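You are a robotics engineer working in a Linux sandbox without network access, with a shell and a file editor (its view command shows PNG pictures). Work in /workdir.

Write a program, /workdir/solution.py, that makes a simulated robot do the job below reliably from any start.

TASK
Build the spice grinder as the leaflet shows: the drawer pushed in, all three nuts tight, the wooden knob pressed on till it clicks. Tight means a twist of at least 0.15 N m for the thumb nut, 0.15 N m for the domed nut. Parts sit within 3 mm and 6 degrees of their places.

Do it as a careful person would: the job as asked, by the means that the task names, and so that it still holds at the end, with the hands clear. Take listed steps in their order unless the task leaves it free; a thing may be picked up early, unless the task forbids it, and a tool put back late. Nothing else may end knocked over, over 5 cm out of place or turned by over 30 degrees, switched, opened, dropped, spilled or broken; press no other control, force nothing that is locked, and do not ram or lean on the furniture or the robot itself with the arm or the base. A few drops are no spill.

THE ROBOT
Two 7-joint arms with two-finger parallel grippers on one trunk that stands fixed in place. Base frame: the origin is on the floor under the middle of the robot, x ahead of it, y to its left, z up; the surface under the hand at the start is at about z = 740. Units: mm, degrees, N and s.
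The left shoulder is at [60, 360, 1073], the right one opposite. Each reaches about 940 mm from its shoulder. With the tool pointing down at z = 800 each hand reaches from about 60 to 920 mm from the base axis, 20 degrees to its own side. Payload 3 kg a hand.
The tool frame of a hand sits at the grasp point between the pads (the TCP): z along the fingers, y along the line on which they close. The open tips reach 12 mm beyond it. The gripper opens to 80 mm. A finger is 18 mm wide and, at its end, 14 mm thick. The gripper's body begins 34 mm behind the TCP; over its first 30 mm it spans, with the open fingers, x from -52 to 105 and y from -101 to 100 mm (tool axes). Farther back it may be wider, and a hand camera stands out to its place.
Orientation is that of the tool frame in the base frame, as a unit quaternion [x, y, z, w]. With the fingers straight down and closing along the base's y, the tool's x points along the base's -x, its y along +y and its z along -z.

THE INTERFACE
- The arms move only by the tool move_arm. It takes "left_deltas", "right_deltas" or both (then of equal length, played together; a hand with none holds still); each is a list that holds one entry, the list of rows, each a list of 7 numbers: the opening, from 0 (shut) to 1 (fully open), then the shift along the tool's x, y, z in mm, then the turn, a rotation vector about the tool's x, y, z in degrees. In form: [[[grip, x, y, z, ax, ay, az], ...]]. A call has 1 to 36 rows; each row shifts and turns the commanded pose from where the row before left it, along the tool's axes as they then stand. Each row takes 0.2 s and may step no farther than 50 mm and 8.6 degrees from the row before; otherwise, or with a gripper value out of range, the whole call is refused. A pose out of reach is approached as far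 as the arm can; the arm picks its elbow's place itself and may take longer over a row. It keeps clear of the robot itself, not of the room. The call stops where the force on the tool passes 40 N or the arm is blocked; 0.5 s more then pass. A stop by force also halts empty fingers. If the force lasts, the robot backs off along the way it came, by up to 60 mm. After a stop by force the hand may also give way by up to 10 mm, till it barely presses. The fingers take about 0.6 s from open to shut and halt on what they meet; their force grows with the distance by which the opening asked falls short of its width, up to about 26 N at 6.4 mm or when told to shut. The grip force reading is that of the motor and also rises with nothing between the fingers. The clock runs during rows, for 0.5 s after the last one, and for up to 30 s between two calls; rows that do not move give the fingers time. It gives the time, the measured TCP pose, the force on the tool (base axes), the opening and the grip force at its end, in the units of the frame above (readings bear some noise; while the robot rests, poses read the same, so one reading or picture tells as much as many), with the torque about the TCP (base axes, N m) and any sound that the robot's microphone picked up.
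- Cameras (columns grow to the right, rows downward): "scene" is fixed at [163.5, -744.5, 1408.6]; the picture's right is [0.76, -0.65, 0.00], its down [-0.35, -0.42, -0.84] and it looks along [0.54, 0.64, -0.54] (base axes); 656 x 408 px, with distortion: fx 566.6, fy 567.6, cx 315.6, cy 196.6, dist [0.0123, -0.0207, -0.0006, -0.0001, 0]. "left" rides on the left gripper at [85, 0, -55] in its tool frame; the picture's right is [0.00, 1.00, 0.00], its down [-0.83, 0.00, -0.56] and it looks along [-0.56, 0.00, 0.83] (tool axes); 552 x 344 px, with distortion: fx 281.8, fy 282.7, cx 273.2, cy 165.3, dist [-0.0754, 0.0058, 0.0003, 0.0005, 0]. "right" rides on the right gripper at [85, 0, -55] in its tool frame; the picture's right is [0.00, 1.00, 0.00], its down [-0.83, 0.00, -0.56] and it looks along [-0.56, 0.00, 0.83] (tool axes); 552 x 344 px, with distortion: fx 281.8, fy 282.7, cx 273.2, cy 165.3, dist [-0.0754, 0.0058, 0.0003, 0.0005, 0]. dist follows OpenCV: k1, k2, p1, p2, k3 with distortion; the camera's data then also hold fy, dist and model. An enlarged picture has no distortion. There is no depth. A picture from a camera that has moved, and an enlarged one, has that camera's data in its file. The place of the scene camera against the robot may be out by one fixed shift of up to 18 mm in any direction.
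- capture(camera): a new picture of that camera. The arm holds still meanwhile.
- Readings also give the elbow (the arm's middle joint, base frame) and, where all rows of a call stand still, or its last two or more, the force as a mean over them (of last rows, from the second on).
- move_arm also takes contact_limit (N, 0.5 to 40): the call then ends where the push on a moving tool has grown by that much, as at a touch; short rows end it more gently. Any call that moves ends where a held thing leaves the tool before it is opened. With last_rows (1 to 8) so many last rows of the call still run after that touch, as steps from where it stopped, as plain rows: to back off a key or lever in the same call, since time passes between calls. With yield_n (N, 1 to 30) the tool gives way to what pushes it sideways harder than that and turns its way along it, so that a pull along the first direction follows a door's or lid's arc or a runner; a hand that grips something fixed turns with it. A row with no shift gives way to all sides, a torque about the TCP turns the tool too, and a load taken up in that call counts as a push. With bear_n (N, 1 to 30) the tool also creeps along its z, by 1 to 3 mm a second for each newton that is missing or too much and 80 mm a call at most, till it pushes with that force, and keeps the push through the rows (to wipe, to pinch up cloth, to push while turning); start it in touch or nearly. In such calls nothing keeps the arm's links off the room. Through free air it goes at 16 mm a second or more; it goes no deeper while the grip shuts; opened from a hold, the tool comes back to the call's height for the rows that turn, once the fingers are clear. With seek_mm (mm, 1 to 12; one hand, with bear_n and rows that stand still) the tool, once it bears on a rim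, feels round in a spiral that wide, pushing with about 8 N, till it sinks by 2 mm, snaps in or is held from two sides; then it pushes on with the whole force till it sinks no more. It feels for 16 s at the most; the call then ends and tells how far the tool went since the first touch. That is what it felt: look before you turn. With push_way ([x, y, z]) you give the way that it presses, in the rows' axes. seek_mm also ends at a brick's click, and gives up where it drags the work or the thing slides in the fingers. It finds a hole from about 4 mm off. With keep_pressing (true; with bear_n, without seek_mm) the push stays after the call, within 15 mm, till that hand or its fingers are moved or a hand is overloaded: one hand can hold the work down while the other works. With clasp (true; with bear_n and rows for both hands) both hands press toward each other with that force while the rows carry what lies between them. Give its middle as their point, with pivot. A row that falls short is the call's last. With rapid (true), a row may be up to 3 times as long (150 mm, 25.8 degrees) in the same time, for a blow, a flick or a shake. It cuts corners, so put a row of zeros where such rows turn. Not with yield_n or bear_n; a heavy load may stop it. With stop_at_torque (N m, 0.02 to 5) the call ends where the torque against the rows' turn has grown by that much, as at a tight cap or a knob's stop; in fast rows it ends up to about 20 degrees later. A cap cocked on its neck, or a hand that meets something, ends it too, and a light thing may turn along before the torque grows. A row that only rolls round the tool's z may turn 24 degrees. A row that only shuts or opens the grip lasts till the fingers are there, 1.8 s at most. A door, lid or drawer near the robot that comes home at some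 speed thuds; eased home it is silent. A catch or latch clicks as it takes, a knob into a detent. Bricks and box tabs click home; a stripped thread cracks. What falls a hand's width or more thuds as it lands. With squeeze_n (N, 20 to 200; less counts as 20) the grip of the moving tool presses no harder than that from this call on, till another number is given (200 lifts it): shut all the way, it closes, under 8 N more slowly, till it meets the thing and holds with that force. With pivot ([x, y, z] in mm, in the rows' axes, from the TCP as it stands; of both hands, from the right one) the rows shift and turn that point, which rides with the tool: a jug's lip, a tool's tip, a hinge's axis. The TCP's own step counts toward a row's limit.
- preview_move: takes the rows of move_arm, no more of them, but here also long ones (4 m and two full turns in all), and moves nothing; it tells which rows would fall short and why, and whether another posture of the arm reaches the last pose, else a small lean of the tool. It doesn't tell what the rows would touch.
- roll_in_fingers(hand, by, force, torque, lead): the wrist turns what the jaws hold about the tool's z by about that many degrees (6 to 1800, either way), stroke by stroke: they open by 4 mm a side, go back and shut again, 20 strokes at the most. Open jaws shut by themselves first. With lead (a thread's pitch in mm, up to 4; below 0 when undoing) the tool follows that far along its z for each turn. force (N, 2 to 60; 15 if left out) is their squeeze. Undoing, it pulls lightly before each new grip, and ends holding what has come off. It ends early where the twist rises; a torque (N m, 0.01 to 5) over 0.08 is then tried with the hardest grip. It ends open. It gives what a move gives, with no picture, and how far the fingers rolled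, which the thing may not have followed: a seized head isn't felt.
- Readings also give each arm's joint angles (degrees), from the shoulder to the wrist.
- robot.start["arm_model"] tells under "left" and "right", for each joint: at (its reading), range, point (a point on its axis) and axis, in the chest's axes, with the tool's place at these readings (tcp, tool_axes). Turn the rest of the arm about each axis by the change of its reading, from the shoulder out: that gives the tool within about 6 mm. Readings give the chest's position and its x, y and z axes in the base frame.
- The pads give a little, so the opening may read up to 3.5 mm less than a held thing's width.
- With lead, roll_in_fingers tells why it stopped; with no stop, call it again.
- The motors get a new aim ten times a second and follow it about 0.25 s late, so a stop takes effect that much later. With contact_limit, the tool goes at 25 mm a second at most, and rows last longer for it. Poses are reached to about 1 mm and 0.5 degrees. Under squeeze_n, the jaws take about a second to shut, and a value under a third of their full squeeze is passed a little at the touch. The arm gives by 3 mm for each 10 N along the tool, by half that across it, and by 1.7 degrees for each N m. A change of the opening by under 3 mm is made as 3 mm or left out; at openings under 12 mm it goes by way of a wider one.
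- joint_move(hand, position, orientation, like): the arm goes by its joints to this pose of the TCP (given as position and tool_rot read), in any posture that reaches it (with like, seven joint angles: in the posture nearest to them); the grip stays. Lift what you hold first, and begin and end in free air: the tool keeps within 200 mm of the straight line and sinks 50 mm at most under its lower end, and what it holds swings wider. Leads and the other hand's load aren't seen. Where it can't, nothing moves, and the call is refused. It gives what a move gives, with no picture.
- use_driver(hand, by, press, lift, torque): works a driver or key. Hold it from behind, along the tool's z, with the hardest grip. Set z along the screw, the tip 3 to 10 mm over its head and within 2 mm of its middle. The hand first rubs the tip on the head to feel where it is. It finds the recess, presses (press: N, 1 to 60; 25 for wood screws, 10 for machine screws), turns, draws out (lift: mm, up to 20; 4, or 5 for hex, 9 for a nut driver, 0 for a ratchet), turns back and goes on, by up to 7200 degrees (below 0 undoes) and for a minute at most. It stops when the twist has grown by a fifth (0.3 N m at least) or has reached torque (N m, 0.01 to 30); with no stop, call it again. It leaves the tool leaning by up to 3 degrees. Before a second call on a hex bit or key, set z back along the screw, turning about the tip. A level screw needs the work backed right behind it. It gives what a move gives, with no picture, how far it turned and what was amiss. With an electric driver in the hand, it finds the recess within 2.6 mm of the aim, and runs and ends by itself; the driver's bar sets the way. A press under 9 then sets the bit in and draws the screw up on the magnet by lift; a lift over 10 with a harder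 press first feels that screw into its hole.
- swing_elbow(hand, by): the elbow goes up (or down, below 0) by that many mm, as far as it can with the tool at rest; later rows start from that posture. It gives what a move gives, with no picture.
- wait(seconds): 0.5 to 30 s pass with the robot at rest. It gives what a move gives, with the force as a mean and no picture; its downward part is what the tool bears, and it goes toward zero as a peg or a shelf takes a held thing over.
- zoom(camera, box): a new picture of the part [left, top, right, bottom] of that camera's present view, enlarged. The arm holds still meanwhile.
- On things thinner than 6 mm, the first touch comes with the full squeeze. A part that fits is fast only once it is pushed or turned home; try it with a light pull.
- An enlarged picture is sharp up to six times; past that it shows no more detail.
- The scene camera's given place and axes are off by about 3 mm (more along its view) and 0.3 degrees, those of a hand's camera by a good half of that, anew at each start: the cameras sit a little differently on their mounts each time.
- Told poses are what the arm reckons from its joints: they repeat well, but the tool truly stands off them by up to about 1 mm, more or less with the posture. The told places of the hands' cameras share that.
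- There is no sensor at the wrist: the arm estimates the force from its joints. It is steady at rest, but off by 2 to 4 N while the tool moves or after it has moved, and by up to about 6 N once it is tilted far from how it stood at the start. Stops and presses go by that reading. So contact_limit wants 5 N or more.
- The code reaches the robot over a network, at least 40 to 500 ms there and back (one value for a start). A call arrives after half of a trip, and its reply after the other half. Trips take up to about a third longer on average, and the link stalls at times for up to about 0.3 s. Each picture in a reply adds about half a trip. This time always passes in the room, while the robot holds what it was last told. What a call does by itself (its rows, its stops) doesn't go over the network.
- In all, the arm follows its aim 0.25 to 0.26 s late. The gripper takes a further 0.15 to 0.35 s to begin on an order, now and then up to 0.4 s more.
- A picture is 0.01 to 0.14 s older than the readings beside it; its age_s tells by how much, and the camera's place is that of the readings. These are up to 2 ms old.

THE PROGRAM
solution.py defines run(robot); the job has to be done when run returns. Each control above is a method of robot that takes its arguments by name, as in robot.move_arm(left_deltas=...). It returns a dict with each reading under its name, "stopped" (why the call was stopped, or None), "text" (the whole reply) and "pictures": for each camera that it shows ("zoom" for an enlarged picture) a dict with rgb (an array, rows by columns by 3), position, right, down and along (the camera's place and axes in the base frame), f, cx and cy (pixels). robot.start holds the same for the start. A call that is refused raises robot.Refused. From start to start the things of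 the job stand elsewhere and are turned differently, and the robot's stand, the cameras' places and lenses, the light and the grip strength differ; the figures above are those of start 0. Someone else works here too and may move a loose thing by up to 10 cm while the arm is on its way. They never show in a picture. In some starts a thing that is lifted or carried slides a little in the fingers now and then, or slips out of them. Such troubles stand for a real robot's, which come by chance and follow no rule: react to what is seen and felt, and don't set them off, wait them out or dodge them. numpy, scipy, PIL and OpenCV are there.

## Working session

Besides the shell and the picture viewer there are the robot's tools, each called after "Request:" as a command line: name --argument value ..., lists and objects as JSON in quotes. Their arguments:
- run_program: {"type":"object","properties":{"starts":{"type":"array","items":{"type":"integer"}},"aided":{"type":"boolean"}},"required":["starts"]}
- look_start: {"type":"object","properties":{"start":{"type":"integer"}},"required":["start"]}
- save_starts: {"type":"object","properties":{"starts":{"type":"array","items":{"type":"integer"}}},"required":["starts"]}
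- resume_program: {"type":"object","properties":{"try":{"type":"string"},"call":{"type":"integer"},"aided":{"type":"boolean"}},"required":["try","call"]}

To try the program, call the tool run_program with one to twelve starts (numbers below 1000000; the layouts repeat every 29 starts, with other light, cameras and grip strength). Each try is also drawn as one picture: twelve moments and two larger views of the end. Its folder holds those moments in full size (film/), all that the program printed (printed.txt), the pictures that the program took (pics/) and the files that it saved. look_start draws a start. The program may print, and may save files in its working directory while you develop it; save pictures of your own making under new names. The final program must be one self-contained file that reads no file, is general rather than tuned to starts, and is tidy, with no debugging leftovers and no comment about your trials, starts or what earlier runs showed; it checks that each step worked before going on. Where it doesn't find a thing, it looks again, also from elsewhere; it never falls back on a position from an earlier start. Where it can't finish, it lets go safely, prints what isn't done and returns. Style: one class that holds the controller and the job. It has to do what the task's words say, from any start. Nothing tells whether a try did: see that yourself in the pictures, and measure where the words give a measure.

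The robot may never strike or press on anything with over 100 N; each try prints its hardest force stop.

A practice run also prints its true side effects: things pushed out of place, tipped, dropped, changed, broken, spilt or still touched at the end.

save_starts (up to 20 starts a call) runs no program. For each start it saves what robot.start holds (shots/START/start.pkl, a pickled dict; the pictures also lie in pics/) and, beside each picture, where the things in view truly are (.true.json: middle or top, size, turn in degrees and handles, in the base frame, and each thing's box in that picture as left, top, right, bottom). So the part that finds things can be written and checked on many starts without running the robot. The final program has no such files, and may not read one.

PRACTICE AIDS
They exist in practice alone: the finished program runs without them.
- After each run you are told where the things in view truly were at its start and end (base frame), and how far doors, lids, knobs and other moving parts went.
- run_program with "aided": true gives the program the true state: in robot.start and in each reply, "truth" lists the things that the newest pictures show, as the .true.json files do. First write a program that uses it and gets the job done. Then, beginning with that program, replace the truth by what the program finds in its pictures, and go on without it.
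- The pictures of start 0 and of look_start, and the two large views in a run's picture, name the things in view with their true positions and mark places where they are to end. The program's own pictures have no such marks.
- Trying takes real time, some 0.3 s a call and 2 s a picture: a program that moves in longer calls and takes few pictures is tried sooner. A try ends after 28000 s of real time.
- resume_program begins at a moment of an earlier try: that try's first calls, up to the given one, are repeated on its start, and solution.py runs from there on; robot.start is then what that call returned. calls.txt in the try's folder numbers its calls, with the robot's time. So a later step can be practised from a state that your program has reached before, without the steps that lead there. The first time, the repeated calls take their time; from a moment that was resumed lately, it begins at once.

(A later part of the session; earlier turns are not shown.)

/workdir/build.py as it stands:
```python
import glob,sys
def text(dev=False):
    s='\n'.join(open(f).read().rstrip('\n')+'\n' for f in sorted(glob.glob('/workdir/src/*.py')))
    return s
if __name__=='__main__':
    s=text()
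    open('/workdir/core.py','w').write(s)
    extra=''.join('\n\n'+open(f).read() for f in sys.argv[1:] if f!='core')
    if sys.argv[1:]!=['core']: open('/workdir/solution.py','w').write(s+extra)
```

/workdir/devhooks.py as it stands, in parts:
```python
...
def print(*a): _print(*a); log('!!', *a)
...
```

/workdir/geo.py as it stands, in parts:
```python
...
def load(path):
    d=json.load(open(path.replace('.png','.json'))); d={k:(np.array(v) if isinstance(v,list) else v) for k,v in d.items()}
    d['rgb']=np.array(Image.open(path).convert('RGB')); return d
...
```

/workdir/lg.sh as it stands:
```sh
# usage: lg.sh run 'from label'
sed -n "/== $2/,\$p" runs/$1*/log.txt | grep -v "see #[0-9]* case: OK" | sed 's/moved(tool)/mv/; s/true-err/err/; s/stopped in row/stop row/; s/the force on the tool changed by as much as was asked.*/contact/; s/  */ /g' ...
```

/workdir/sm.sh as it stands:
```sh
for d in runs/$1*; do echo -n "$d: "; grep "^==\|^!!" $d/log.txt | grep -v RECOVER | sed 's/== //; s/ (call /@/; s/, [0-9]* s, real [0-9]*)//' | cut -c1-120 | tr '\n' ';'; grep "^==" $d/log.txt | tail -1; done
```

Request:
run_program --starts '[0,1,2,3,4,5,6,7,8,9]' --aided true

```text
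start 0: the program ran to its end; ended at 412 s after 265 calls; force stops 0; side effects: none; picture: runs/034_start0/film.png
truly, at the start (base frame, mm): spice grinder case middle [726.0, 45.0, 813.0], turned 67.0 degrees; grinder drawer middle [537.0, 155.0, 762.0], turned -121.0 degrees; grinding ring middle [503.0, 8.0, 751.0], turned -130.0 degrees; cone shaft middle [743.0, 229.0, 791.0], turned -116.0 degrees; copper hopper middle [515.0, 315.0, 761.0], turned 106.0 degrees; iron bridge middle [758.0, -213.0, 754.0], turned -84.0 degrees; white bushing middle [811.0, -134.0, 747.0], turned -85.0 degrees; notched collar middle [528.0, -116.0, 744.0], turned 111.0 degrees; red crank middle [574.0, -133.0, 758.0], turned 7.0 degrees; thumb nut middle [526.0, -266.0, 747.0], turned 1.0 degrees; thumb nut middle [693.0, -366.0, 747.0], turned -23.0 degrees; domed nut middle [593.0, 26.0, 749.0], turned -48.0 degrees; wooden knob middle [417.0, -63.0, 754.0], turned 151.0 degrees; grinder parts rest middle [730.0, -217.0, 745.0], turned -84.0 degrees
truly, at the end (base frame, mm): spice grinder case middle [681.0, 22.0, 813.0], turned -163.0 degrees; grinder drawer middle [674.0, 43.0, 776.0], turned -163.0 degrees; grinding ring middle [680.0, 22.0, 821.0], turned -163.0 degrees; cone shaft middle [680.0, 22.0, 861.0], turned -114.0 degrees; copper hopper middle [555.0, 229.0, 777.0], turned 1.0 degrees; iron bridge middle [758.0, -213.0, 754.0], turned -84.0 degrees; white bushing middle [811.0, -134.0, 747.0], turned -85.0 degrees; notched collar middle [528.0, -116.0, 744.0], turned 111.0 degrees; red crank middle [574.0, -133.0, 758.0], turned 7.0 degrees; thumb nut middle [526.0, -266.0, 747.0], turned 1.0 degrees; thumb nut middle [693.0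, -366.0, 747.0], turned -23.0 degrees; domed nut middle [434.0, -161.0, 749.0], turned -74.0 degrees; wooden knob middle [417.0, -63.0, 754.0], turned 151.0 degrees
case: there is no room to work on the case
case: there is no room to work on the case
case: there is no room to work on the case
hopper: the left hand was stopped on its way
hopper: the hopper slipped out of the fingers
hopper: not found: hopper
hopper: not found: hopper
hopper: not found: hopper

start 1: the program ran to its end; ended at 1349 s after 625 calls; force stops 0; side effects: none; picture: runs/034_start1/film.png
truly, at the start (base frame, mm): spice grinder case middle [707.0, 21.0, 813.0], turned -96.0 degrees; grinder drawer middle [674.0, 173.0, 762.0], turned -89.0 degrees; grinding ring middle [474.0, 0.0, 751.0], turned 90.0 degrees; cone shaft middle [759.0, 292.0, 791.0], turned -108.0 degrees; copper hopper middle [505.0, 264.0, 761.0], turned 15.0 degrees; iron bridge middle [729.0, -166.0, 754.0], turned -102.0 degrees; white bushing middle [835.0, 12.0, 747.0], turned -68.0 degrees; notched collar middle [745.0, -362.0, 744.0], turned 55.0 degrees; red crank middle [596.0, -285.0, 752.0], turned 74.0 degrees; thumb nut middle [529.0, -314.0, 747.0], turned 17.0 degrees; thumb nut middle [579.0, -118.0, 747.0], turned 94.0 degrees; domed nut middle [546.0, 50.0, 749.0], turned 24.0 degrees; wooden knob middle [504.0, -146.0, 754.0], turned -142.0 degrees; grinder parts rest middle [702.0, -160.0, 745.0], turned -102.0 degrees; leaflet middle [909.0, -348.0, 873.0], turned -90.0 degrees
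truly, at the end (base frame, mm): spice grinder case middle [622.0, -1.0, 813.0], turned -164.0 degrees; grinder drawer middle [616.0, 20.0, 776.0], turned -164.0 degrees; grinding ring middle [623.0, 0.0, 821.0], turned 62.0 degrees; cone shaft middle [622.0, 0.0, 862.0], turned 5.0 degrees; copper hopper middle [622.0, 0.0, 843.0], turned 16.0 degrees; iron bridge middle [622.0, 0.0, 868.0], turned -164.0 degrees; white bushing middle [622.0, 0.0, 874.0], turned -89.0 degrees; notched collar middle [621.0, 0.0, 886.0], turned 57.0 degrees; red crank middle [579.0, -11.0, 902.0], turned -166.0 degrees; thumb nut middle [565.0, -17.0, 879.0], turned 140.0 degrees; thumb nut middle [680.0, 16.0, 879.0], turned -54.0 degrees; domed nut middle [620.0, -1.0, 909.0], turned -77.0 degrees; wooden knob middle [535.0, -22.0, 915.0], turned 4.0 degrees
drawer: the drawer is not where it was
tighten domed: the domed nut is not tight

start 2: the program ran to its end; ended at 205 s after 65 calls; force stops 0; side effects: none; picture: runs/034_start2/film.png
truly, at the start (base frame, mm): spice grinder case middle [669.0, 47.0, 813.0], turned -88.0 degrees; grinder drawer middle [835.0, 28.0, 762.0], turned -154.0 degrees; grinding ring middle [683.0, 217.0, 751.0], turned 140.0 degrees; cone shaft middle [776.0, 317.0, 791.0], turned -78.0 degrees; copper hopper middle [643.0, 406.0, 761.0], turned -63.0 degrees; iron bridge middle [758.0, -156.0, 754.0], turned -98.0 degrees; white bushing middle [442.0, 148.0, 747.0], turned -54.0 degrees; notched collar middle [514.0, -270.0, 744.0], turned -155.0 degrees; red crank middle [407.0, -101.0, 752.0], turned 118.0 degrees; thumb nut middle [486.0, 8.0, 747.0], turned 109.0 degrees; thumb nut middle [490.0, 91.0,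 747.0], turned 153.0 degrees; domed nut middle [542.0, -13.0, 749.0], turned 172.0 degrees; wooden knob middle [599.0, -81.0, 754.0], turned -130.0 degrees; grinder parts rest middle [730.0, -152.0, 745.0], turned -98.0 degrees; leaflet middle [949.0, -279.0, 873.0], turned -90.0 degrees
truly, at the end (base frame, mm): spice grinder case middle [669.0, 47.0, 813.0], turned -88.0 degrees; grinder drawer middle [835.0, 28.0, 762.0], turned -154.0 degrees; grinding ring middle [683.0, 217.0, 751.0], turned 140.0 degrees; cone shaft middle [776.0, 317.0, 791.0], turned -78.0 degrees; copper hopper middle [643.0, 406.0, 761.0], turned -63.0 degrees; iron bridge middle [758.0, -156.0, 754.0], turned -98.0 degrees; white bushing middle [442.0, 148.0, 747.0], turned -54.0 degrees; notched collar middle [514.0, -270.0, 744.0], turned -155.0 degrees; red crank middle [407.0, -101.0, 752.0], turned 118.0 degrees; thumb nut middle [486.0, 8.0, 747.0], turned 109.0 degrees; thumb nut middle [490.0, 91.0, 747.0], turned 153.0 degrees; domed nut middle [542.0, -13.0, 749.0], turned 172.0 degrees; wooden knob middle [599.0, -81.0, 754.0], turned -130.0 degrees; grinder parts rest middle [730.0, -152.0, 745.0], turned -98.0 degrees
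case: there is no room to work on the case
case: there is no room to work on the case
case: there is no room to work on the case
case: there is no room to work on the case
case: there is no room to work on the case

start 3: the program ran to its end; ended at 575 s after 287 calls; force stops 1, the hardest at 40 N; side effects: none; picture: runs/034_start3/film.png
truly, at the start (base frame, mm): spice grinder case middle [743.0, -95.0, 813.0], turned -15.0 degrees; grinder drawer middle [527.0, 96.0, 762.0], turned 97.0 degrees; grinding ring middle [817.0, 58.0, 751.0], turned -45.0 degrees; cone shaft middle [768.0, 184.0, 791.0], turned -70.0 degrees; copper hopper middle [490.0, 254.0, 761.0], turned -151.0 degrees; iron bridge middle [746.0, -309.0, 754.0], turned -94.0 degrees; white bushing middle [523.0, -98.0, 747.0], turned 58.0 degrees; notched collar middle [506.0, -355.0, 744.0], turned -166.0 degrees; red crank middle [481.0, -3.0, 752.0], turned -170.0 degrees; thumb nut middle [564.0, -229.0, 747.0], turned 87.0 degrees; thumb nut middle [569.0, -45.0, 747.0], turned -72.0 degrees; domed nut middle [691.0, -219.0, 749.0], turned 96.0 degrees; wooden knob middle [584.0, -295.0, 754.0], turned -51.0 degrees; grinder parts rest middle [718.0, -307.0, 745.0], turned -94.0 degrees
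truly, at the end (base frame, mm): spice grinder case middle [701.0, -39.0, 813.0], turned -160.0 degrees; grinding ring middle [701.0, -39.0, 821.0], turned -38.0 degrees; cone shaft middle [701.0, -39.0, 861.0], turned -65.0 degrees; copper hopper middle [701.0, -39.0, 843.0], turned -146.0 degrees; iron bridge middle [701.0, -39.0, 868.0], turned -160.0 degrees; white bushing middle [523.0, -98.0, 747.0], turned 58.0 degrees; notched collar middle [506.0, -355.0, 744.0], turned -166.0 degrees; red crank middle [481.0, -3.0, 752.0], turned -170.0 degrees; thumb nut middle [564.0, -229.0, 747.0], turned 87.0 degrees; thumb nut middle [645.0, -60.0, 880.0], turned 135.0 degrees; domed nut middle [691.0, -219.0, 749.0], turned 96.0 degrees; wooden knob middle [584.0, -295.0, 754.0], turned -51.0 degrees; grinder parts rest middle [719.0, -307.0, 745.0], turned -94.0 degrees; leaflet middle [968.0, -311.0, 873.0], turned -89.0 degrees
case: the case was held up on its way
first thumb nut: the first thumb nut is not where it was
second thumb nut: there is no free path for the left hand
second thumb nut: there is no free path for the left hand
second thumb nut: there is no free path for the left hand
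second thumb nut: there is no free path for the left hand
second thumb nut: there is no free path for the left hand

start 4: the program ran to its end; ended at 545 s after 287 calls; force stops 0; side effects: none; picture: runs/034_start4/film.png
truly, at the start (base frame, mm): spice grinder case middle [828.0, 62.0, 813.0], turned -23.0 degrees; grinder drawer middle [602.0, 101.0, 762.0], turned -106.0 degrees; grinding ring middle [766.0, -79.0, 751.0], turned 175.0 degrees; cone shaft middle [783.0, 221.0, 791.0], turned -101.0 degrees; copper hopper middle [660.0, 252.0, 761.0], turned -158.0 degrees; iron bridge middle [733.0, -284.0, 754.0], turned -110.0 degrees; white bushing middle [445.0, 95.0, 747.0], turned 152.0 degrees; notched collar middle [560.0, -285.0, 744.0], turned -103.0 degrees; red crank middle [621.0, -462.0, 752.0], turned 129.0 degrees; thumb nut middle [514.0, -140.0, 747.0], turned 179.0 degrees; thumb nut middle [732.0, -174.0, 747.0], turned 62.0 degrees; domed nut middle [563.0, -48.0, 749.0], turned -19.0 degrees; wooden knob middle [447.0, -191.0, 754.0], turned -63.0 degrees; grinder parts rest middle [707.0, -275.0, 745.0], turned -110.0 degrees
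truly, at the end (base frame, mm): spice grinder case middle [684.0, 55.0, 813.0], turned -88.0 degrees; grinder drawer middle [662.0, 54.0, 776.0], turned -88.0 degrees; grinding ring middle [684.0, 56.0, 821.0], turned 132.0 degrees; cone shaft middle [683.0, 55.0, 861.0], turned -98.0 degrees; copper hopper middle [684.0, 56.0, 843.0], turned 175.0 degrees; iron bridge middle [684.0, 55.0, 868.0], turned -88.0 degrees; white bushing middle [445.0, 95.0, 747.0], turned 152.0 degrees; notched collar middle [560.0, -285.0, 744.0], turned -103.0 degrees; red crank middle [621.0, -462.0, 752.0], turned 129.0 degrees; thumb nut middle [514.0, -140.0, 747.0], turned 179.0 degrees; thumb nut middle [686.0, -5.0, 879.0], turned -164.0 degrees; domed nut middle [563.0, -48.0, 749.0], turned -19.0 degrees; wooden knob middle [447.0, -191.0, 754.0], turned -63.0 degrees; grinder parts rest middle [707.0, -274.0, 745.0], turned -110.0 degrees
first thumb nut: the first thumb nut is not seated
first thumb nut: the first thumb nut is out of reach
first thumb nut: the first thumb nut is out of reach
second thumb nut: the left hand fell short
second thumb nut: the left hand fell short
second thumb nut: the left hand fell short
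second thumb nut: the left hand fell short
second thumb nut: the left hand fell short

start 5: the program ran to its end; ended at 1157 s after 459 calls; force stops 0; side effects: none; picture: runs/034_start5/film.png
truly, at the start (base frame, mm): spice grinder case middle [454.0, 95.0, 813.0], turned 7.0 degrees; grinder drawer middle [708.0, 167.0, 762.0], turned -71.0 degrees; grinding ring middle [679.0, -9.0, 751.0], turned 70.0 degrees; cone shaft middle [847.0, 282.0, 791.0], turned -86.0 degrees; copper hopper middle [572.0, 435.0, 761.0], turned 156.0 degrees; iron bridge middle [740.0, -136.0, 754.0], turned -81.0 degrees; white bushing middle [504.0, -167.0, 747.0], turned 141.0 degrees; notched collar middle [600.0, -30.0, 744.0], turned -132.0 degrees; red crank middle [463.0, -61.0, 752.0], turned -158.0 degrees; thumb nut middle [766.0, -15.0, 747.0], turned -141.0 degrees; thumb nut middle [739.0, -284.0, 747.0], turned -145.0 degrees; domed nut middle [585.0, -123.0, 749.0], turned 70.0 degrees; wooden knob middle [670.0, -254.0, 754.0], turned -31.0 degrees; grinder parts rest middle [712.0, -140.0, 745.0], turned -81.0 degrees; leaflet middle [944.0, -284.0, 873.0], turned -75.0 degrees
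truly, at the end (base frame, mm): spice grinder case middle [560.0, 102.0, 813.0], turned -58.0 degrees; grinder drawer middle [541.0, 90.0, 776.0], turned -58.0 degrees; grinding ring middle [559.0, 102.0, 821.0], turned 40.0 degrees; cone shaft middle [559.0, 102.0, 861.0], turned -103.0 degrees; copper hopper middle [560.0, 101.0, 843.0], turned 157.0 degrees; iron bridge middle [560.0, 102.0, 868.0], turned -58.0 degrees; white bushing middle [559.0, 102.0, 874.0], turned -106.0 degrees; notched collar middle [559.0, 102.0, 886.0], turned 108.0 degrees; red crank middle [555.0, 59.0, 903.0], turned -94.0 degrees; thumb nut middle [592.0, 51.0, 879.0], turned -70.0 degrees; thumb nut middle [528.0, 153.0, 879.0], turned 75.0 degrees; domed nut middle [559.0, 102.0, 909.0], turned 40.0 degrees; wooden knob middle [670.0, -254.0, 754.0], turned -31.0 degrees; grinder parts rest middle [712.0, -140.0, 745.0], turned -81.0 degrees; leaflet middle [944.0, -284.0, 873.0], turned -75.0 degrees
tighten domed: the left hand fell short
tighten domed: the left hand fell short
tighten domed: the left hand fell short
tighten domed: the left hand fell short
tighten domed: the left hand fell short

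start 6: the program ran to its end; ended at 529 s after 242 calls; force stops 0; side effects: none; picture: runs/034_start6/film.png
truly, at the start (base frame, mm): spice grinder case middle [526.0, 133.0, 813.0], turned 178.0 degrees; grinder drawer middle [889.0, 80.0, 762.0], turned -104.0 degrees; grinding ring middle [675.0, -63.0, 751.0], turned 136.0 degrees; cone shaft middle [722.0, 243.0, 791.0], turned -69.0 degrees; copper hopper middle [593.0, 352.0, 761.0], turned 9.0 degrees; iron bridge middle [775.0, -215.0, 754.0], turned -102.0 degrees; white bushing middle [781.0, 48.0, 747.0], turned -52.0 degrees; notched collar middle [590.0, -5.0, 744.0], turned -31.0 degrees; red crank middle [574.0, -163.0, 752.0], turned 55.0 degrees; thumb nut middle [603.0, -420.0, 747.0], turned -163.0 degrees; thumb nut middle [749.0, 98.0, 747.0], turned -175.0 degrees; domed nut middle [671.0, 16.0, 749.0], turned 79.0 degrees; wooden knob middle [638.0, -344.0, 754.0], turned 14.0 degrees; grinder parts rest middle [748.0, -209.0, 745.0], turned -102.0 degrees
truly, at the end (base frame, mm): spice grinder case middle [558.0, 61.0, 813.0], turned -129.0 degrees; grinding ring middle [558.0, 61.0, 821.0], turned 141.0 degrees; cone shaft middle [558.0, 60.0, 861.0], turned -63.0 degrees; copper hopper middle [558.0, 62.0, 843.0], turned 17.0 degrees; iron bridge middle [557.0, 61.0, 871.0], turned -129.0 degrees; white bushing middle [781.0, 48.0, 747.0], turned -52.0 degrees; notched collar middle [500.0, -99.0, 744.0], turned -91.0 degrees; red crank middle [574.0, -163.0, 752.0], turned 55.0 degrees; thumb nut middle [603.0, -420.0, 747.0], turned -163.0 degrees; thumb nut middle [520.0, 14.0, 880.0], turned 49.0 degrees; domed nut middle [671.0, 16.0, 749.0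], turned 79.0 degrees; wooden knob middle [638.0, -344.0, 754.0], turned 14.0 degrees
second thumb nut: the left hand fell short
second thumb nut: the left hand fell short
second thumb nut: the left hand fell short
second thumb nut: the left hand fell short
second thumb nut: the left hand fell short

start 7: the program ran to its end; ended at 584 s after 307 calls; force stops 0; side effects: none; picture: runs/034_start7/film.png
truly, at the start (base frame, mm): spice grinder case middle [783.0, 105.0, 813.0], turned 9.0 degrees; grinder drawer middle [655.0, 288.0, 762.0], turned -91.0 degrees; grinding ring middle [752.0, 500.0, 751.0], turned -45.0 degrees; cone shaft middle [897.0, 236.0, 791.0], turned -101.0 degrees; copper hopper middle [495.0, 337.0, 761.0], turned -167.0 degrees; iron bridge middle [821.0, -128.0, 754.0], turned -98.0 degrees; white bushing middle [647.0, 128.0, 747.0], turned -52.0 degrees; notched collar middle [689.0, -29.0, 744.0], turned 72.0 degrees; red crank middle [500.0, 117.0, 752.0], turned 153.0 degrees; thumb nut middle [700.0, -293.0, 747.0], turned 36.0 degrees; thumb nut middle [616.0, -169.0, 747.0], turned 90.0 degrees; domed nut middle [664.0, 67.0, 749.0], turned -151.0 degrees; wooden knob middle [617.0, -57.0, 754.0], turned 54.0 degrees
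truly, at the end (base frame, mm): spice grinder case middle [704.0, 104.0, 813.0], turned 1.0 degrees; grinder drawer middle [704.0, 82.0, 776.0], turned 1.0 degrees; grinding ring middle [704.0, 104.0, 821.0], turned -89.0 degrees; cone shaft middle [704.0, 104.0, 861.0], turned -100.0 degrees; copper hopper middle [704.0, 104.0, 843.0], turned -167.0 degrees; iron bridge middle [704.0, 103.0, 868.0], turned -179.0 degrees; white bushing middle [539.0, 0.0, 747.0], turned -50.0 degrees; notched collar middle [689.0, -29.0, 744.0], turned 72.0 degrees; red crank middle [500.0, 117.0, 752.0], turned 153.0 degrees; thumb nut middle [700.0, -293.0, 747.0], turned 36.0 degrees; thumb nut middle [764.0, 105.0, 880.0], turned -50.0 degrees; domed nut middle [455.0, 39.0, 749.0], turned -151.0 degrees; wooden knob middle [615.0, -55.0, 754.0], turned 101.0 degrees; grinder parts rest middle [793.0, -124.0, 745.0], turned -98.0 degrees; leaflet middle [1027.0, -82.0, 873.0], turned -88.0 degrees
case: the bushing is not where it was
second thumb nut: the left hand fell short
second thumb nut: the left hand fell short
second thumb nut: the left hand fell short
second thumb nut: the left hand fell short
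second thumb nut: the left hand fell short

start 8: the program ran to its end; ended at 1229 s after 653 calls; force stops 0; side effects: none; picture: runs/034_start8/film.png
truly, at the start (base frame, mm): spice grinder case middle [755.0, 59.0, 813.0], turned -1.0 degrees; grinder drawer middle [560.0, 97.0, 762.0], turned 123.0 degrees; grinding ring middle [881.0, 346.0, 751.0], turned -97.0 degrees; cone shaft middle [719.0, 261.0, 791.0], turned -112.0 degrees; copper hopper middle [573.0, 299.0, 761.0], turned 141.0 degrees; iron bridge middle [772.0, -236.0, 754.0], turned -107.0 degrees; white bushing middle [710.0, -73.0, 747.0], turned -55.0 degrees; notched collar middle [508.0, -149.0, 744.0], turned -40.0 degrees; red crank middle [432.0, -196.0, 752.0], turned -99.0 degrees; thumb nut middle [791.0, -85.0, 747.0], turned -144.0 degrees; thumb nut middle [598.0, -85.0, 747.0], turned -130.0 degrees; domed nut middle [893.0, -108.0, 749.0], turned -51.0 degrees; wooden knob middle [642.0, -218.0, 754.0], turned 114.0 degrees; grinder parts rest middle [745.0, -227.0, 745.0], turned -107.0 degrees; leaflet middle [960.0, -362.0, 873.0], turned -91.0 degrees
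truly, at the end (base frame, mm): spice grinder case middle [622.0, 60.0, 813.0], turned -74.0 degrees; grinder drawer middle [601.0, 54.0, 776.0], turned -74.0 degrees; grinding ring middle [622.0, 60.0, 821.0], turned -112.0 degrees; cone shaft middle [622.0, 61.0, 861.0], turned -94.0 degrees; copper hopper middle [623.0, 61.0, 843.0], turned 127.0 degrees; iron bridge middle [622.0, 60.0, 868.0], turned -75.0 degrees; notched collar middle [622.0, 61.0, 886.0], turned -39.0 degrees; red crank middle [619.0, 16.0, 897.0], turned -94.0 degrees; thumb nut middle [638.0, 2.0, 879.0], turned -119.0 degrees; thumb nut middle [606.0, 117.0, 879.0], turned 145.0 degrees; domed nut middle [903.0, 26.0, 750.0], turned 106.0 degrees; wooden knob middle [642.0, -218.0, 754.0], turned 114.0 degrees; grinder parts rest middle [745.0, -227.0, 745.0], turned -107.0 degrees
drawer: the left hand was stopped on its way
drawer: the drawer slipped out of the fingers
bridge: the right hand met something
collar: the collar slipped out of the fingers
crank: the crank is not where it was
crank: the right hand was stopped on its way
crank: the crank slipped out of the fingers
domed nut: the domed nut is out of reach
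domed nut: the domed nut is out of reach
domed nut: the domed nut is out of reach
domed nut: the domed nut is out of reach
domed nut: the domed nut is not seated

start 9: the program ran to its end; ended at 1274 s after 533 calls; force stops 0; side effects: none; picture: runs/034_start9/film.png
truly, at the start (base frame, mm): spice grinder case middle [888.0, 46.0, 813.0], turned 59.0 degrees; grinder drawer middle [694.0, 4.0, 762.0], turned -4.0 degrees; grinding ring middle [452.0, -6.0, 751.0], turned -169.0 degrees; cone shaft middle [738.0, 270.0, 791.0], turned -72.0 degrees; copper hopper middle [511.0, 257.0, 761.0], turned 42.0 degrees; iron bridge middle [749.0, -258.0, 754.0], turned -83.0 degrees; white bushing middle [816.0, -286.0, 747.0], turned 31.0 degrees; notched collar middle [672.0, -137.0, 744.0], turned -76.0 degrees; red crank middle [768.0, -128.0, 752.0], turned 35.0 degrees; thumb nut middle [652.0, -391.0, 747.0], turned 119.0 degrees; thumb nut middle [610.0, -112.0, 747.0], turned 163.0 degrees; domed nut middle [850.0, -201.0, 749.0], turned -9.0 degrees; wooden knob middle [474.0, -307.0, 754.0], turned -170.0 degrees; grinder parts rest middle [721.0, -261.0, 745.0], turned -83.0 degrees
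truly, at the end (base frame, mm): spice grinder case middle [639.0, 20.0, 813.0], turned 15.0 degrees; grinder drawer middle [645.0, -1.0, 776.0], turned 15.0 degrees; grinding ring middle [639.0, 20.0, 821.0], turned 162.0 degrees; copper hopper middle [639.0, 19.0, 843.0], turned 42.0 degrees; iron bridge middle [639.0, 20.0, 868.0], turned 15.0 degrees; notched collar middle [640.0, 20.0, 885.0], turned -178.0 degrees; red crank middle [683.0, 32.0, 902.0], turned 15.0 degrees; thumb nut middle [697.0, 36.0, 879.0], turned 176.0 degrees; thumb nut middle [581.0, 5.0, 879.0], turned 14.0 degrees; domed nut middle [642.0, 20.0, 909.0], turned 105.0 degrees; wooden knob middle [727.0, 44.0, 915.0], turned -110.0 degrees
case: there is no room to work on the case
```

```bash
cd /workdir; sh sm.sh 034 | cut -c1-900; sh lg.sh 034_start4 "first thumb" 200 | head -60
```

```text
runs/034_start0: find@0;case@13;!! case: there is no room to work on the case;!! case: there is no room to work on the case;!! case: there is no room to work on the case;drawer@82;push@102;ring@114;shaft@136;hopper@157;!! hopper: the left hand was stopped on its way;!! hopper: the hopper slipped out of the fingers;!! hopper: not found: hopper;!! hopper: not found: hopper;!! hopper: not found: hopper;== RECOVER (call 239, 384 s, real 857)
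runs/034_start1: find@0;case@13;drawer@83;!! drawer: the drawer is not where it was;push@119;ring@129;shaft@157;hopper@177;bridge@203;first thumb nut@224;run down@249;second thumb nut@260;tighten second@281;tighten first@309;bushing@346;collar@387;crank@408;domed nut@449;tighten domed@470;!! tighten domed: the domed nut is not tight;swing@563;knob@591;press@612;swing back@624;end@625;== end (call 625, 1349 s, real 1207)
runs/034_start2: find@0;case@13;!! case: there is no room to work on the case;!! case: there is no room to work on the case;!! case: there is no room to work on the case;!! case: there is no room to work on the case;!! case: there is no room to work on the case;== RECOVERED (call 65, 204 s, real 669)
runs/034_start3: find@0;case@13;!! case: the case was held up on its way;drawer@66;push@89;ring@99;shaft@135;hopper@160;bridge@185;first thumb nut@211;!! first thumb nut: the first thumb nut is not where it was;run down@272;second thumb nut@285;!! second thumb nut: there is no free path for the left hand;!! second thumb nut: there is no free path for the left hand;!! second thumb nut: there is no free path for the left hand;!! second thumb nut: there is no free path for the left hand;!! second thumb nut: there is no free path for the left hand;== RECOVER (call 287, 575 s, real 612)
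runs/034_start4: find@0;case@13;drawer@46;push@69;ring@81;shaft@105;hopper@131;bridge@155;first thumb nut@178;!! first thumb nut: the first thumb nut is not seated;!! first thumb nut: the first thumb nut is out of reach;!! first thumb nut: the first thumb nut is out of reach;run down@271;second thumb nut@282;!! second thumb nut: the left hand fell short;!! second thumb nut: the left hand fell short;!! second thumb nut: the left hand fell short;!! second thumb nut: the left hand fell short;!! second thumb nut: the left hand fell short;== RECOVER (call 286, 543 s, real 530)
runs/034_start5: find@0;case@13;drawer@40;push@60;ring@71;shaft@102;hopper@125;bridge@146;first thumb nut@194;run down@215;second thumb nut@229;tighten second@252;tighten first@281;bushing@319;collar@343;crank@365;domed nut@390;tighten domed@410;!! tighten domed: the left hand fell short;!! tighten domed: the left hand fell short;!! tighten domed: the left hand fell short;!! tighten domed: the left hand fell short;!! tighten domed: the left hand fell short;== RECOVER (call 456, 1153 s, real 950)
runs/034_start6: find@0;case@13;drawer@45;push@85;ring@98;shaft@125;hopper@147;bridge@172;first thumb nut@197;run down@225;second thumb nut@237;!! second thumb nut: the left hand fell short;!! second thumb nut: the left hand fell short;!! second thumb nut: the left hand fell short;!! second thumb nut: the left hand fell short;!! second thumb nut: the left hand fell short;== RECOVER (call 241, 528 s, real 472)
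runs/034_start7: find@0;case@13;!! case: the bushing is not where it was;drawer@83;push@122;ring@137;shaft@161;hopper@197;bridge@218;first thumb nut@238;run down@284;second thumb nut@300;!! second thumb nut: the left hand fell short;!! second thumb nut: the left hand fell short;!! second thumb nut: the left hand fell short;!! second thumb nut: the left hand fell short;!! second thumb nut: the left hand fell short;== RECOVER (call 306, 583 s, real 572)
runs/034_start8: find@0;case@13;drawer@45;!! drawer: the left hand was stopped on its way;!! drawer: the drawer slipped out of the fingers;push@106;ring@117;shaft@155;hopper@182;bridge@205;!! bridge: the right hand met something;first thumb nut@254;run down@276;second thumb nut@290;tighten second@315;tighten first@344;bushing@382;collar@405;!! collar: the collar slipped out of the fingers;crank@452;!! crank: the crank is not where it was;!! crank: the right hand was stopped on its way;!! crank: the crank slipped out of the fingers;domed nut@557;!! domed nut: the domed nut is out of reach;!! domed nut: the domed nut is out of reach;!! domed nut: the domed nut is out of reach;!! domed nut: the domed nut is out of reach;!! domed nut: the domed nut is not seated;== RECOVERED (call 611, 1144 s, real 934)
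runs/034_start9: find@0;case@13;!! case: there is no room to work on the case;drawer@60;push@82;ring@95;shaft@122;hopper@144;bridge@170;first thumb nut@196;run down@220;second thumb nut@233;tighten second@259;tighten first@285;bushing@325;collar@347;crank@366;domed nut@390;tighten domed@425;swing@462;knob@485;press@518;swing back@532;end@533;== end (call 533, 1274 s, real 1130)
== first thumb nut (call 178, 283 s, real 349)
 pick first thumb nut right at [ 732. -174. 755.] heading -0 lean [-0. 0. -0.]
 see #182 first thumb nut: OK q0.58 c0.71 [ 732.75 -172.95 739.21] y0.00 t0.05 mv [-1.09 1.24 0.29] [-0.01 -0.05 -0. ] err [ 0.75 1.04 -0.79] yaw 62.0 tilt 0
 #184 293s r {'contact_limit': 10} p[732.6, -172.8, 754.3] F[-0.8, -0.7, 0.0] gap 39.8 
 gap 21.8
 see #189 first thumb nut: OK q0.56 c0.80 [689.42 -5.58 922.2 ] y-42.52 t12.43 mv [-3.06 -0.02 0.48] [ 0.13 12.09 -0.02] err [ 3.52 -2.61 -0.97] yaw 25.0 tilt 0
 see #194 first thumb nut: OK q0.61 c0.78 [686.34 -3.54 893.5 ] y-42.53 t0.55 mv [-0.8 -0.07 0.67] [ 0.14 -0.66 -0.03] err [ 4.29 -3.49 -0.5 ] yaw 25.0 tilt 12
 #198 307s r {'contact_limit': 6} p[681.1, 1.9, 900.2] F[-0.8, -0.1, 0.5] gap 21.8 stop row 4 (right hand): contact
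 #199 320s r {'bear_n': 9, 'seek_mm': 4} p[676.8, 10.2, 887.2] F[-1.9, -0.4, 0.8] gap 21.8 stop row 4 (right hand): it sank and bears again, or is held from two sides; the com the right tool went sinc
 see #203 first thumb nut: FAIL q0.15 c0.17 [685.92 -3.5 881.52] y-42.78 t0.18 mv [-0.89 -0.16 -4.18] [ 0.07 0.14 -0.02] err [ 6.93 -11.52 9.52] yaw 25.0 tilt 0
 sighted first thumb nut False [ 60. 0. 138.] y45.00 t0.00
!! first thumb nut: the first thumb nut is not seated
== RECOVER (call 203, 322 s, real 377)
 survey {'leafle': (916.0, -376.0, -95), 'case': (685.0, 55.0, -87), 'rest': (707.0, -275.0, 70), 'crank': (647.0, -495.0, 130), 'knob': (455.0, -208.0, 116), 'collar': (559.0, -286.0, 0), 'bushin': (
== RECOVERED (call 218, 338 s, real 391)
!! first thumb nut: the first thumb nut is out of reach
== RECOVER (call 218, 338 s, real 392)
 survey {'leafle': (915.0, -374.0, -95), 'case': (685.0, 56.0, -87), 'rest': (706.0, -274.0, 70), 'crank': (648.0, -495.0, 130), 'knob': (455.0, -207.0, 116), 'collar': (559.0, -285.0, 0), 'bushin': (
== RECOVERED (call 231, 354 s, real 406)
!! first thumb nut: the first thumb nut is out of reach
== RECOVER (call 231, 354 s, real 407)
 survey {'leafle': (915.0, -377.0, -96), 'case': (684.0, 55.0, -87), 'rest': (706.0, -275.0, 70), 'crank': (647.0, -496.0, 129), 'knob': (455.0, -208.0, 115), 'collar': (559.0, -286.0, 0), 'bushin': (
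== RECOVERED (call 244, 370 s, real 423)
 pick first thumb nut left at [679. 8. 889.] heading -58 lean [-0. 0. 0.]
 see #249 first thumb nut: OK q0.57 c0.53 [678.82 8.72 872.65] y-42.79 t0.16 mv [0.41 0.18 1.3 ] [-0.01 0.03 -0. ] err [-0.19 0.71 0.65] yaw 25.0 tilt 0
 #251 385s l {'contact_limit': 10} p[678.8, 7.9, 888.1] F[-1.5, -1.2, -0.7] gap 39.4 
 gap 23.1
 see #258 first thumb nut: OK q0.53 c0.61 [687.03 -4.65 924.59] y-71.84 t0.54 mv [-0.29 0.13 0.31] [-0.02 -0.29 0. ] err [ 0.04 0.42 -0.41] yaw -4.0 tilt 0
 see #265 first thumb nut: OK q0.58 c0.61 [687.24 -3.2 894.2 ] y-72.57 t0.32 mv [ 0.36 0.05 -0.2 ] [-0.02 0.1 -0. ] err [0.25 0.76 0.2 ] yaw -5.0 tilt 0
 #267 400s l {'contact_limit': 6} p[686.7, -3.8, 893.1] F[-1.9, -1.5, 0.8] gap 23.1 stop row 5 (left hand): contact
 see #271 first thumb nut: OK q0.57 c0.59 [686.98 -4.18 877.61] y-72.46 t0.22 mv [-0.18 0.17 -0.77] [-0.23 -0.14 0. ] err [-0.04 -0.19 -0.39] yaw -6.0 tilt 0
 sighted first thumb nut True [ 60.18 0.17 138.77] y15.00 t0.27
== run down (call 271, 404 s, real 444)
 see #274 first thumb nut: OK q0.55 c0.66 [686.92 -4.06 877.42] y-72.36 t0.25 mv [-0.09 -0.08 -0.23] [-0.08 -0.07 -0. ] err [-0.11 -0.07 -0.58] yaw -6.0 tilt 0
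 sighted first thumb nut True [ 60.08 0.09 138.23] y15.00 t0.11
 #276 412s l {'contact_limit': 10} p[686.8, -3.9, 892.6] F[-0.4, 0.1, -1.0] gap 35.0 
 #277 475s l {'by': 1800, 'force': 15, 'torque': 0.2, 'lead': 1.0} p[686.6, -4.5, 889.2] F[-1.1, -1.1, -0.8] gap 36.7 fingers rolled: 1150.0 | strokes: 7
 #278 532s l {'by': 794.0000000000002, 'force': 15, 'torque': 0.2, 'lead': 1.0} p[686.7, -4.7, 887.1] F[-0.8, 0.3, -2.1] gap 35.9 fingers rolled: 794.0 | strokes: 6
 #279 537s l {} p[686.9, -4.6, 886.9] F[-0.6, 0.4, -1.7] gap 35.9 left hand out of reach, approached as far as the arm can: row 17 (row 17: joint 7 at its end (1 is at the shoulder); short by 0.0 mm a
 see #282 first thumb nut: OK q0.58 c0.63 [686.35 -4.13 871.93] y-72.68 t0.59 mv [ 0.11 0.05 -1.58] [ 0.25 -0.21 0.01] err [ 0.31 0.81 -0.07] yaw -164.0 tilt 0
 sighted first thumb nut True [ 60.17 0.01 133.58] y15.00 t0.43
== second thumb nut (call 282, 538 s, real 527)
 pick second thumb nut right at [ 514. -140. 754.] heading 0 lean [ 0. -0. 0.]
 #283 540s l {} p[686.1, -2.7, 974.0] F[-0.8, 0.5, -1.9] gap 35.9 left hand out of reach, approached as far as the arm can: row 2 (row 2: joint 7 at its end (1 is at the shoulder); short by 42.0 mm an
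!! second thumb nut: the left hand fell short
== RECOVER (call 283, 540 s, real 528)
 #284 541s l {} p[686.5, -1.4, 986.9] F[-0.7, -1.0, -2.1] gap 35.9 left hand out of reach, approached as far as the arm can: row 1 (row 1: joint 7 at its end (1 is at the shoulder); short by 11.0 mm a
!! second thumb nut: the left hand fell short
== RECOVER (call 284, 541 s, real 528)
 #285 542s l {} p[686.5, 0.0, 998.2] F[-0.8, -1.2, -2.2] gap 35.9 left hand out of reach, approached as far as the arm can: row 1 (row 1: joint 7 at its end (1 is at the shoulder); short by 22.0 mm an
!! second thumb nut: the left hand fell short
== RECOVER (call 285, 542 s, real 529)
 #286 543s l {} p[687.6, 1.8, 1008.6] F[-1.6, -0.5, -2.2] gap 35.9 left hand out of reach, approached as far as the arm can: row 1 (row 1: joint 7 at its end (1 is at the shoulder); short by 11.0 mm a
!! second thumb nut: the left hand fell short
== RECOVER (call 286, 543 s, real 530)
 #287 544s l {} p[688.3, 3.1, 1019.6] F[-1.1, 0.2, -2.8] gap 35.9 left hand out of reach, approached as far as the arm can: row 2 (row 2: joint 7 at its end (1 is at the shoulder); short by 29.0 mm an
!! second thumb nut: the left hand fell short
```

```bash
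cd /workdir && python - <<'E'
from dv import *
for r,ns in (('034_start4',(271,282)),('034_start6',(225,237)),('034_start7',(284,300)),('034_start1',(249,260,281,309,346)),('034_start9',(220,233,259))):
    for n in ns:
        s=pickle.load(open(f'runs/{r}/state{n:04}.pkl','rb'))
        print(r,n,s['reading']['left_joint angles'],s['reading']['right_joint angles'])
print(s['arms']['left']['range'],s['arms']['left']['axis'][6])
E
grep -n "roll_in" -A2 runs/034_start4/calls.txt | cut -c1-300; grep "joint 7" runs/034_start4/log.txt | head -2
```

```text
034_start4 271 [-11.4, 60.9, 65.4, 77.8, -55.5, 75.5, -32.2] [22.3, -31.8, -36.7, 130.0, -18.7, 77.2, -6.0]
034_start4 282 [-16.8, 80.8, 88.5, 78.0, -81.4, 89.7, -208.7] [22.1, -31.7, -36.5, 130.0, -18.5, 77.1, -6.1]
034_start6 225 [68.9, 16.9, -32.8, 120.6, 11.9, 45.5, 80.0] [2.7, -27.5, -20.7, 131.0, -9.9, 74.9, -13.3]
034_start6 237 [-27.2, 37.3, 69.9, 118.2, -44.8, 56.4, -208.5] [2.6, -27.4, -20.7, 131.0, -9.9, 74.9, -13.3]
034_start7 284 [162.1, -63.7, -115.1, 71.1, -56.7, 76.5, 44.7] [-7.9, -24.8, -11.9, 129.8, -5.3, 75.0, -17.3]
034_start7 300 [159.3, -88.3, -83.6, 68.3, -91.3, 96.5, -208.9] [-7.9, -24.8, -11.9, 129.8, -5.3, 75.0, -17.3]
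034_start1 249 [33.6, -36.8, -44.3, 129.0, -25.0, 80.2, -0.1] [78.2, 28.3, -47.8, 111.6, 26.3, 51.6, -1.1]
034_start1 260 [33.3, -36.6, -44.2, 129.0, -24.9, 80.1, -0.2] [45.7, 20.5, -12.4, 112.7, 5.9, 47.6, 21.0]
034_start1 281 [33.2, -36.6, -44.1, 129.1, -24.8, 80.1, -0.2] [43.1, 41.2, -15.9, 79.0, 11.8, 62.4, 7.5]
034_start1 309 [32.8, -36.3, -43.8, 129.1, -24.5, 79.9, -0.5] [26.7, 40.6, 6.3, 79.7, -4.8, 60.5, 16.8]
034_start1 346 [32.7, -36.3, -43.7, 129.1, -24.5, 79.9, -0.5] [26.2, 21.2, 7.7, 112.7, -3.8, 46.5, 22.3]
034_start9 220 [-29.0, -24.9, 5.9, 130.6, 2.3, 74.5, -24.2] [26.3, 46.2, 8.2, 69.1, -6.1, 66.1, 19.2]
034_start9 233 [-28.8, -24.9, 5.7, 130.6, 2.3, 74.5, -24.1] [30.1, 44.8, 2.8, 72.5, -2.7, 62.4, 35.0]
034_start9 259 [-28.8, -24.9, 5.7, 130.6, 2.3, 74.5, -24.1] [29.0, 24.3, 6.3, 105.7, -2.6, 51.0, 21.2]
[[-164.  164.]
 [ -99.   99.]
 [-164.  164.]
 [   6.  174.]
 [-164.  164.]
 [ -33.  179.]
 [-209.  119.]] [0. 0. 1.]
277:277 475.0 s roll_in_fingers
278:278 532.3 s roll_in_fingers
279-279 536.6 s move_arm
280-280 538.1 s move_arm
   #279 537s l {} p[686.9, -4.6, 886.9] F[-0.6, 0.4, -1.7] gap 35.9  left hand out of reach, approached as far as the arm can: row 17 (row 17: joint 7 at its end (1 is at the shoulder); short by 0.0 mm and 5.0 degrees)
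   #283 540s l {} p[686.1, -2.7, 974.0] F[-0.8, 0.5, -1.9] gap 35.9  left hand out of reach, approached as far as the arm can: row 2 (row 2: joint 7 at its end (1 is at the shoulder); short by 42.0 mm and 7.0 degrees)
```

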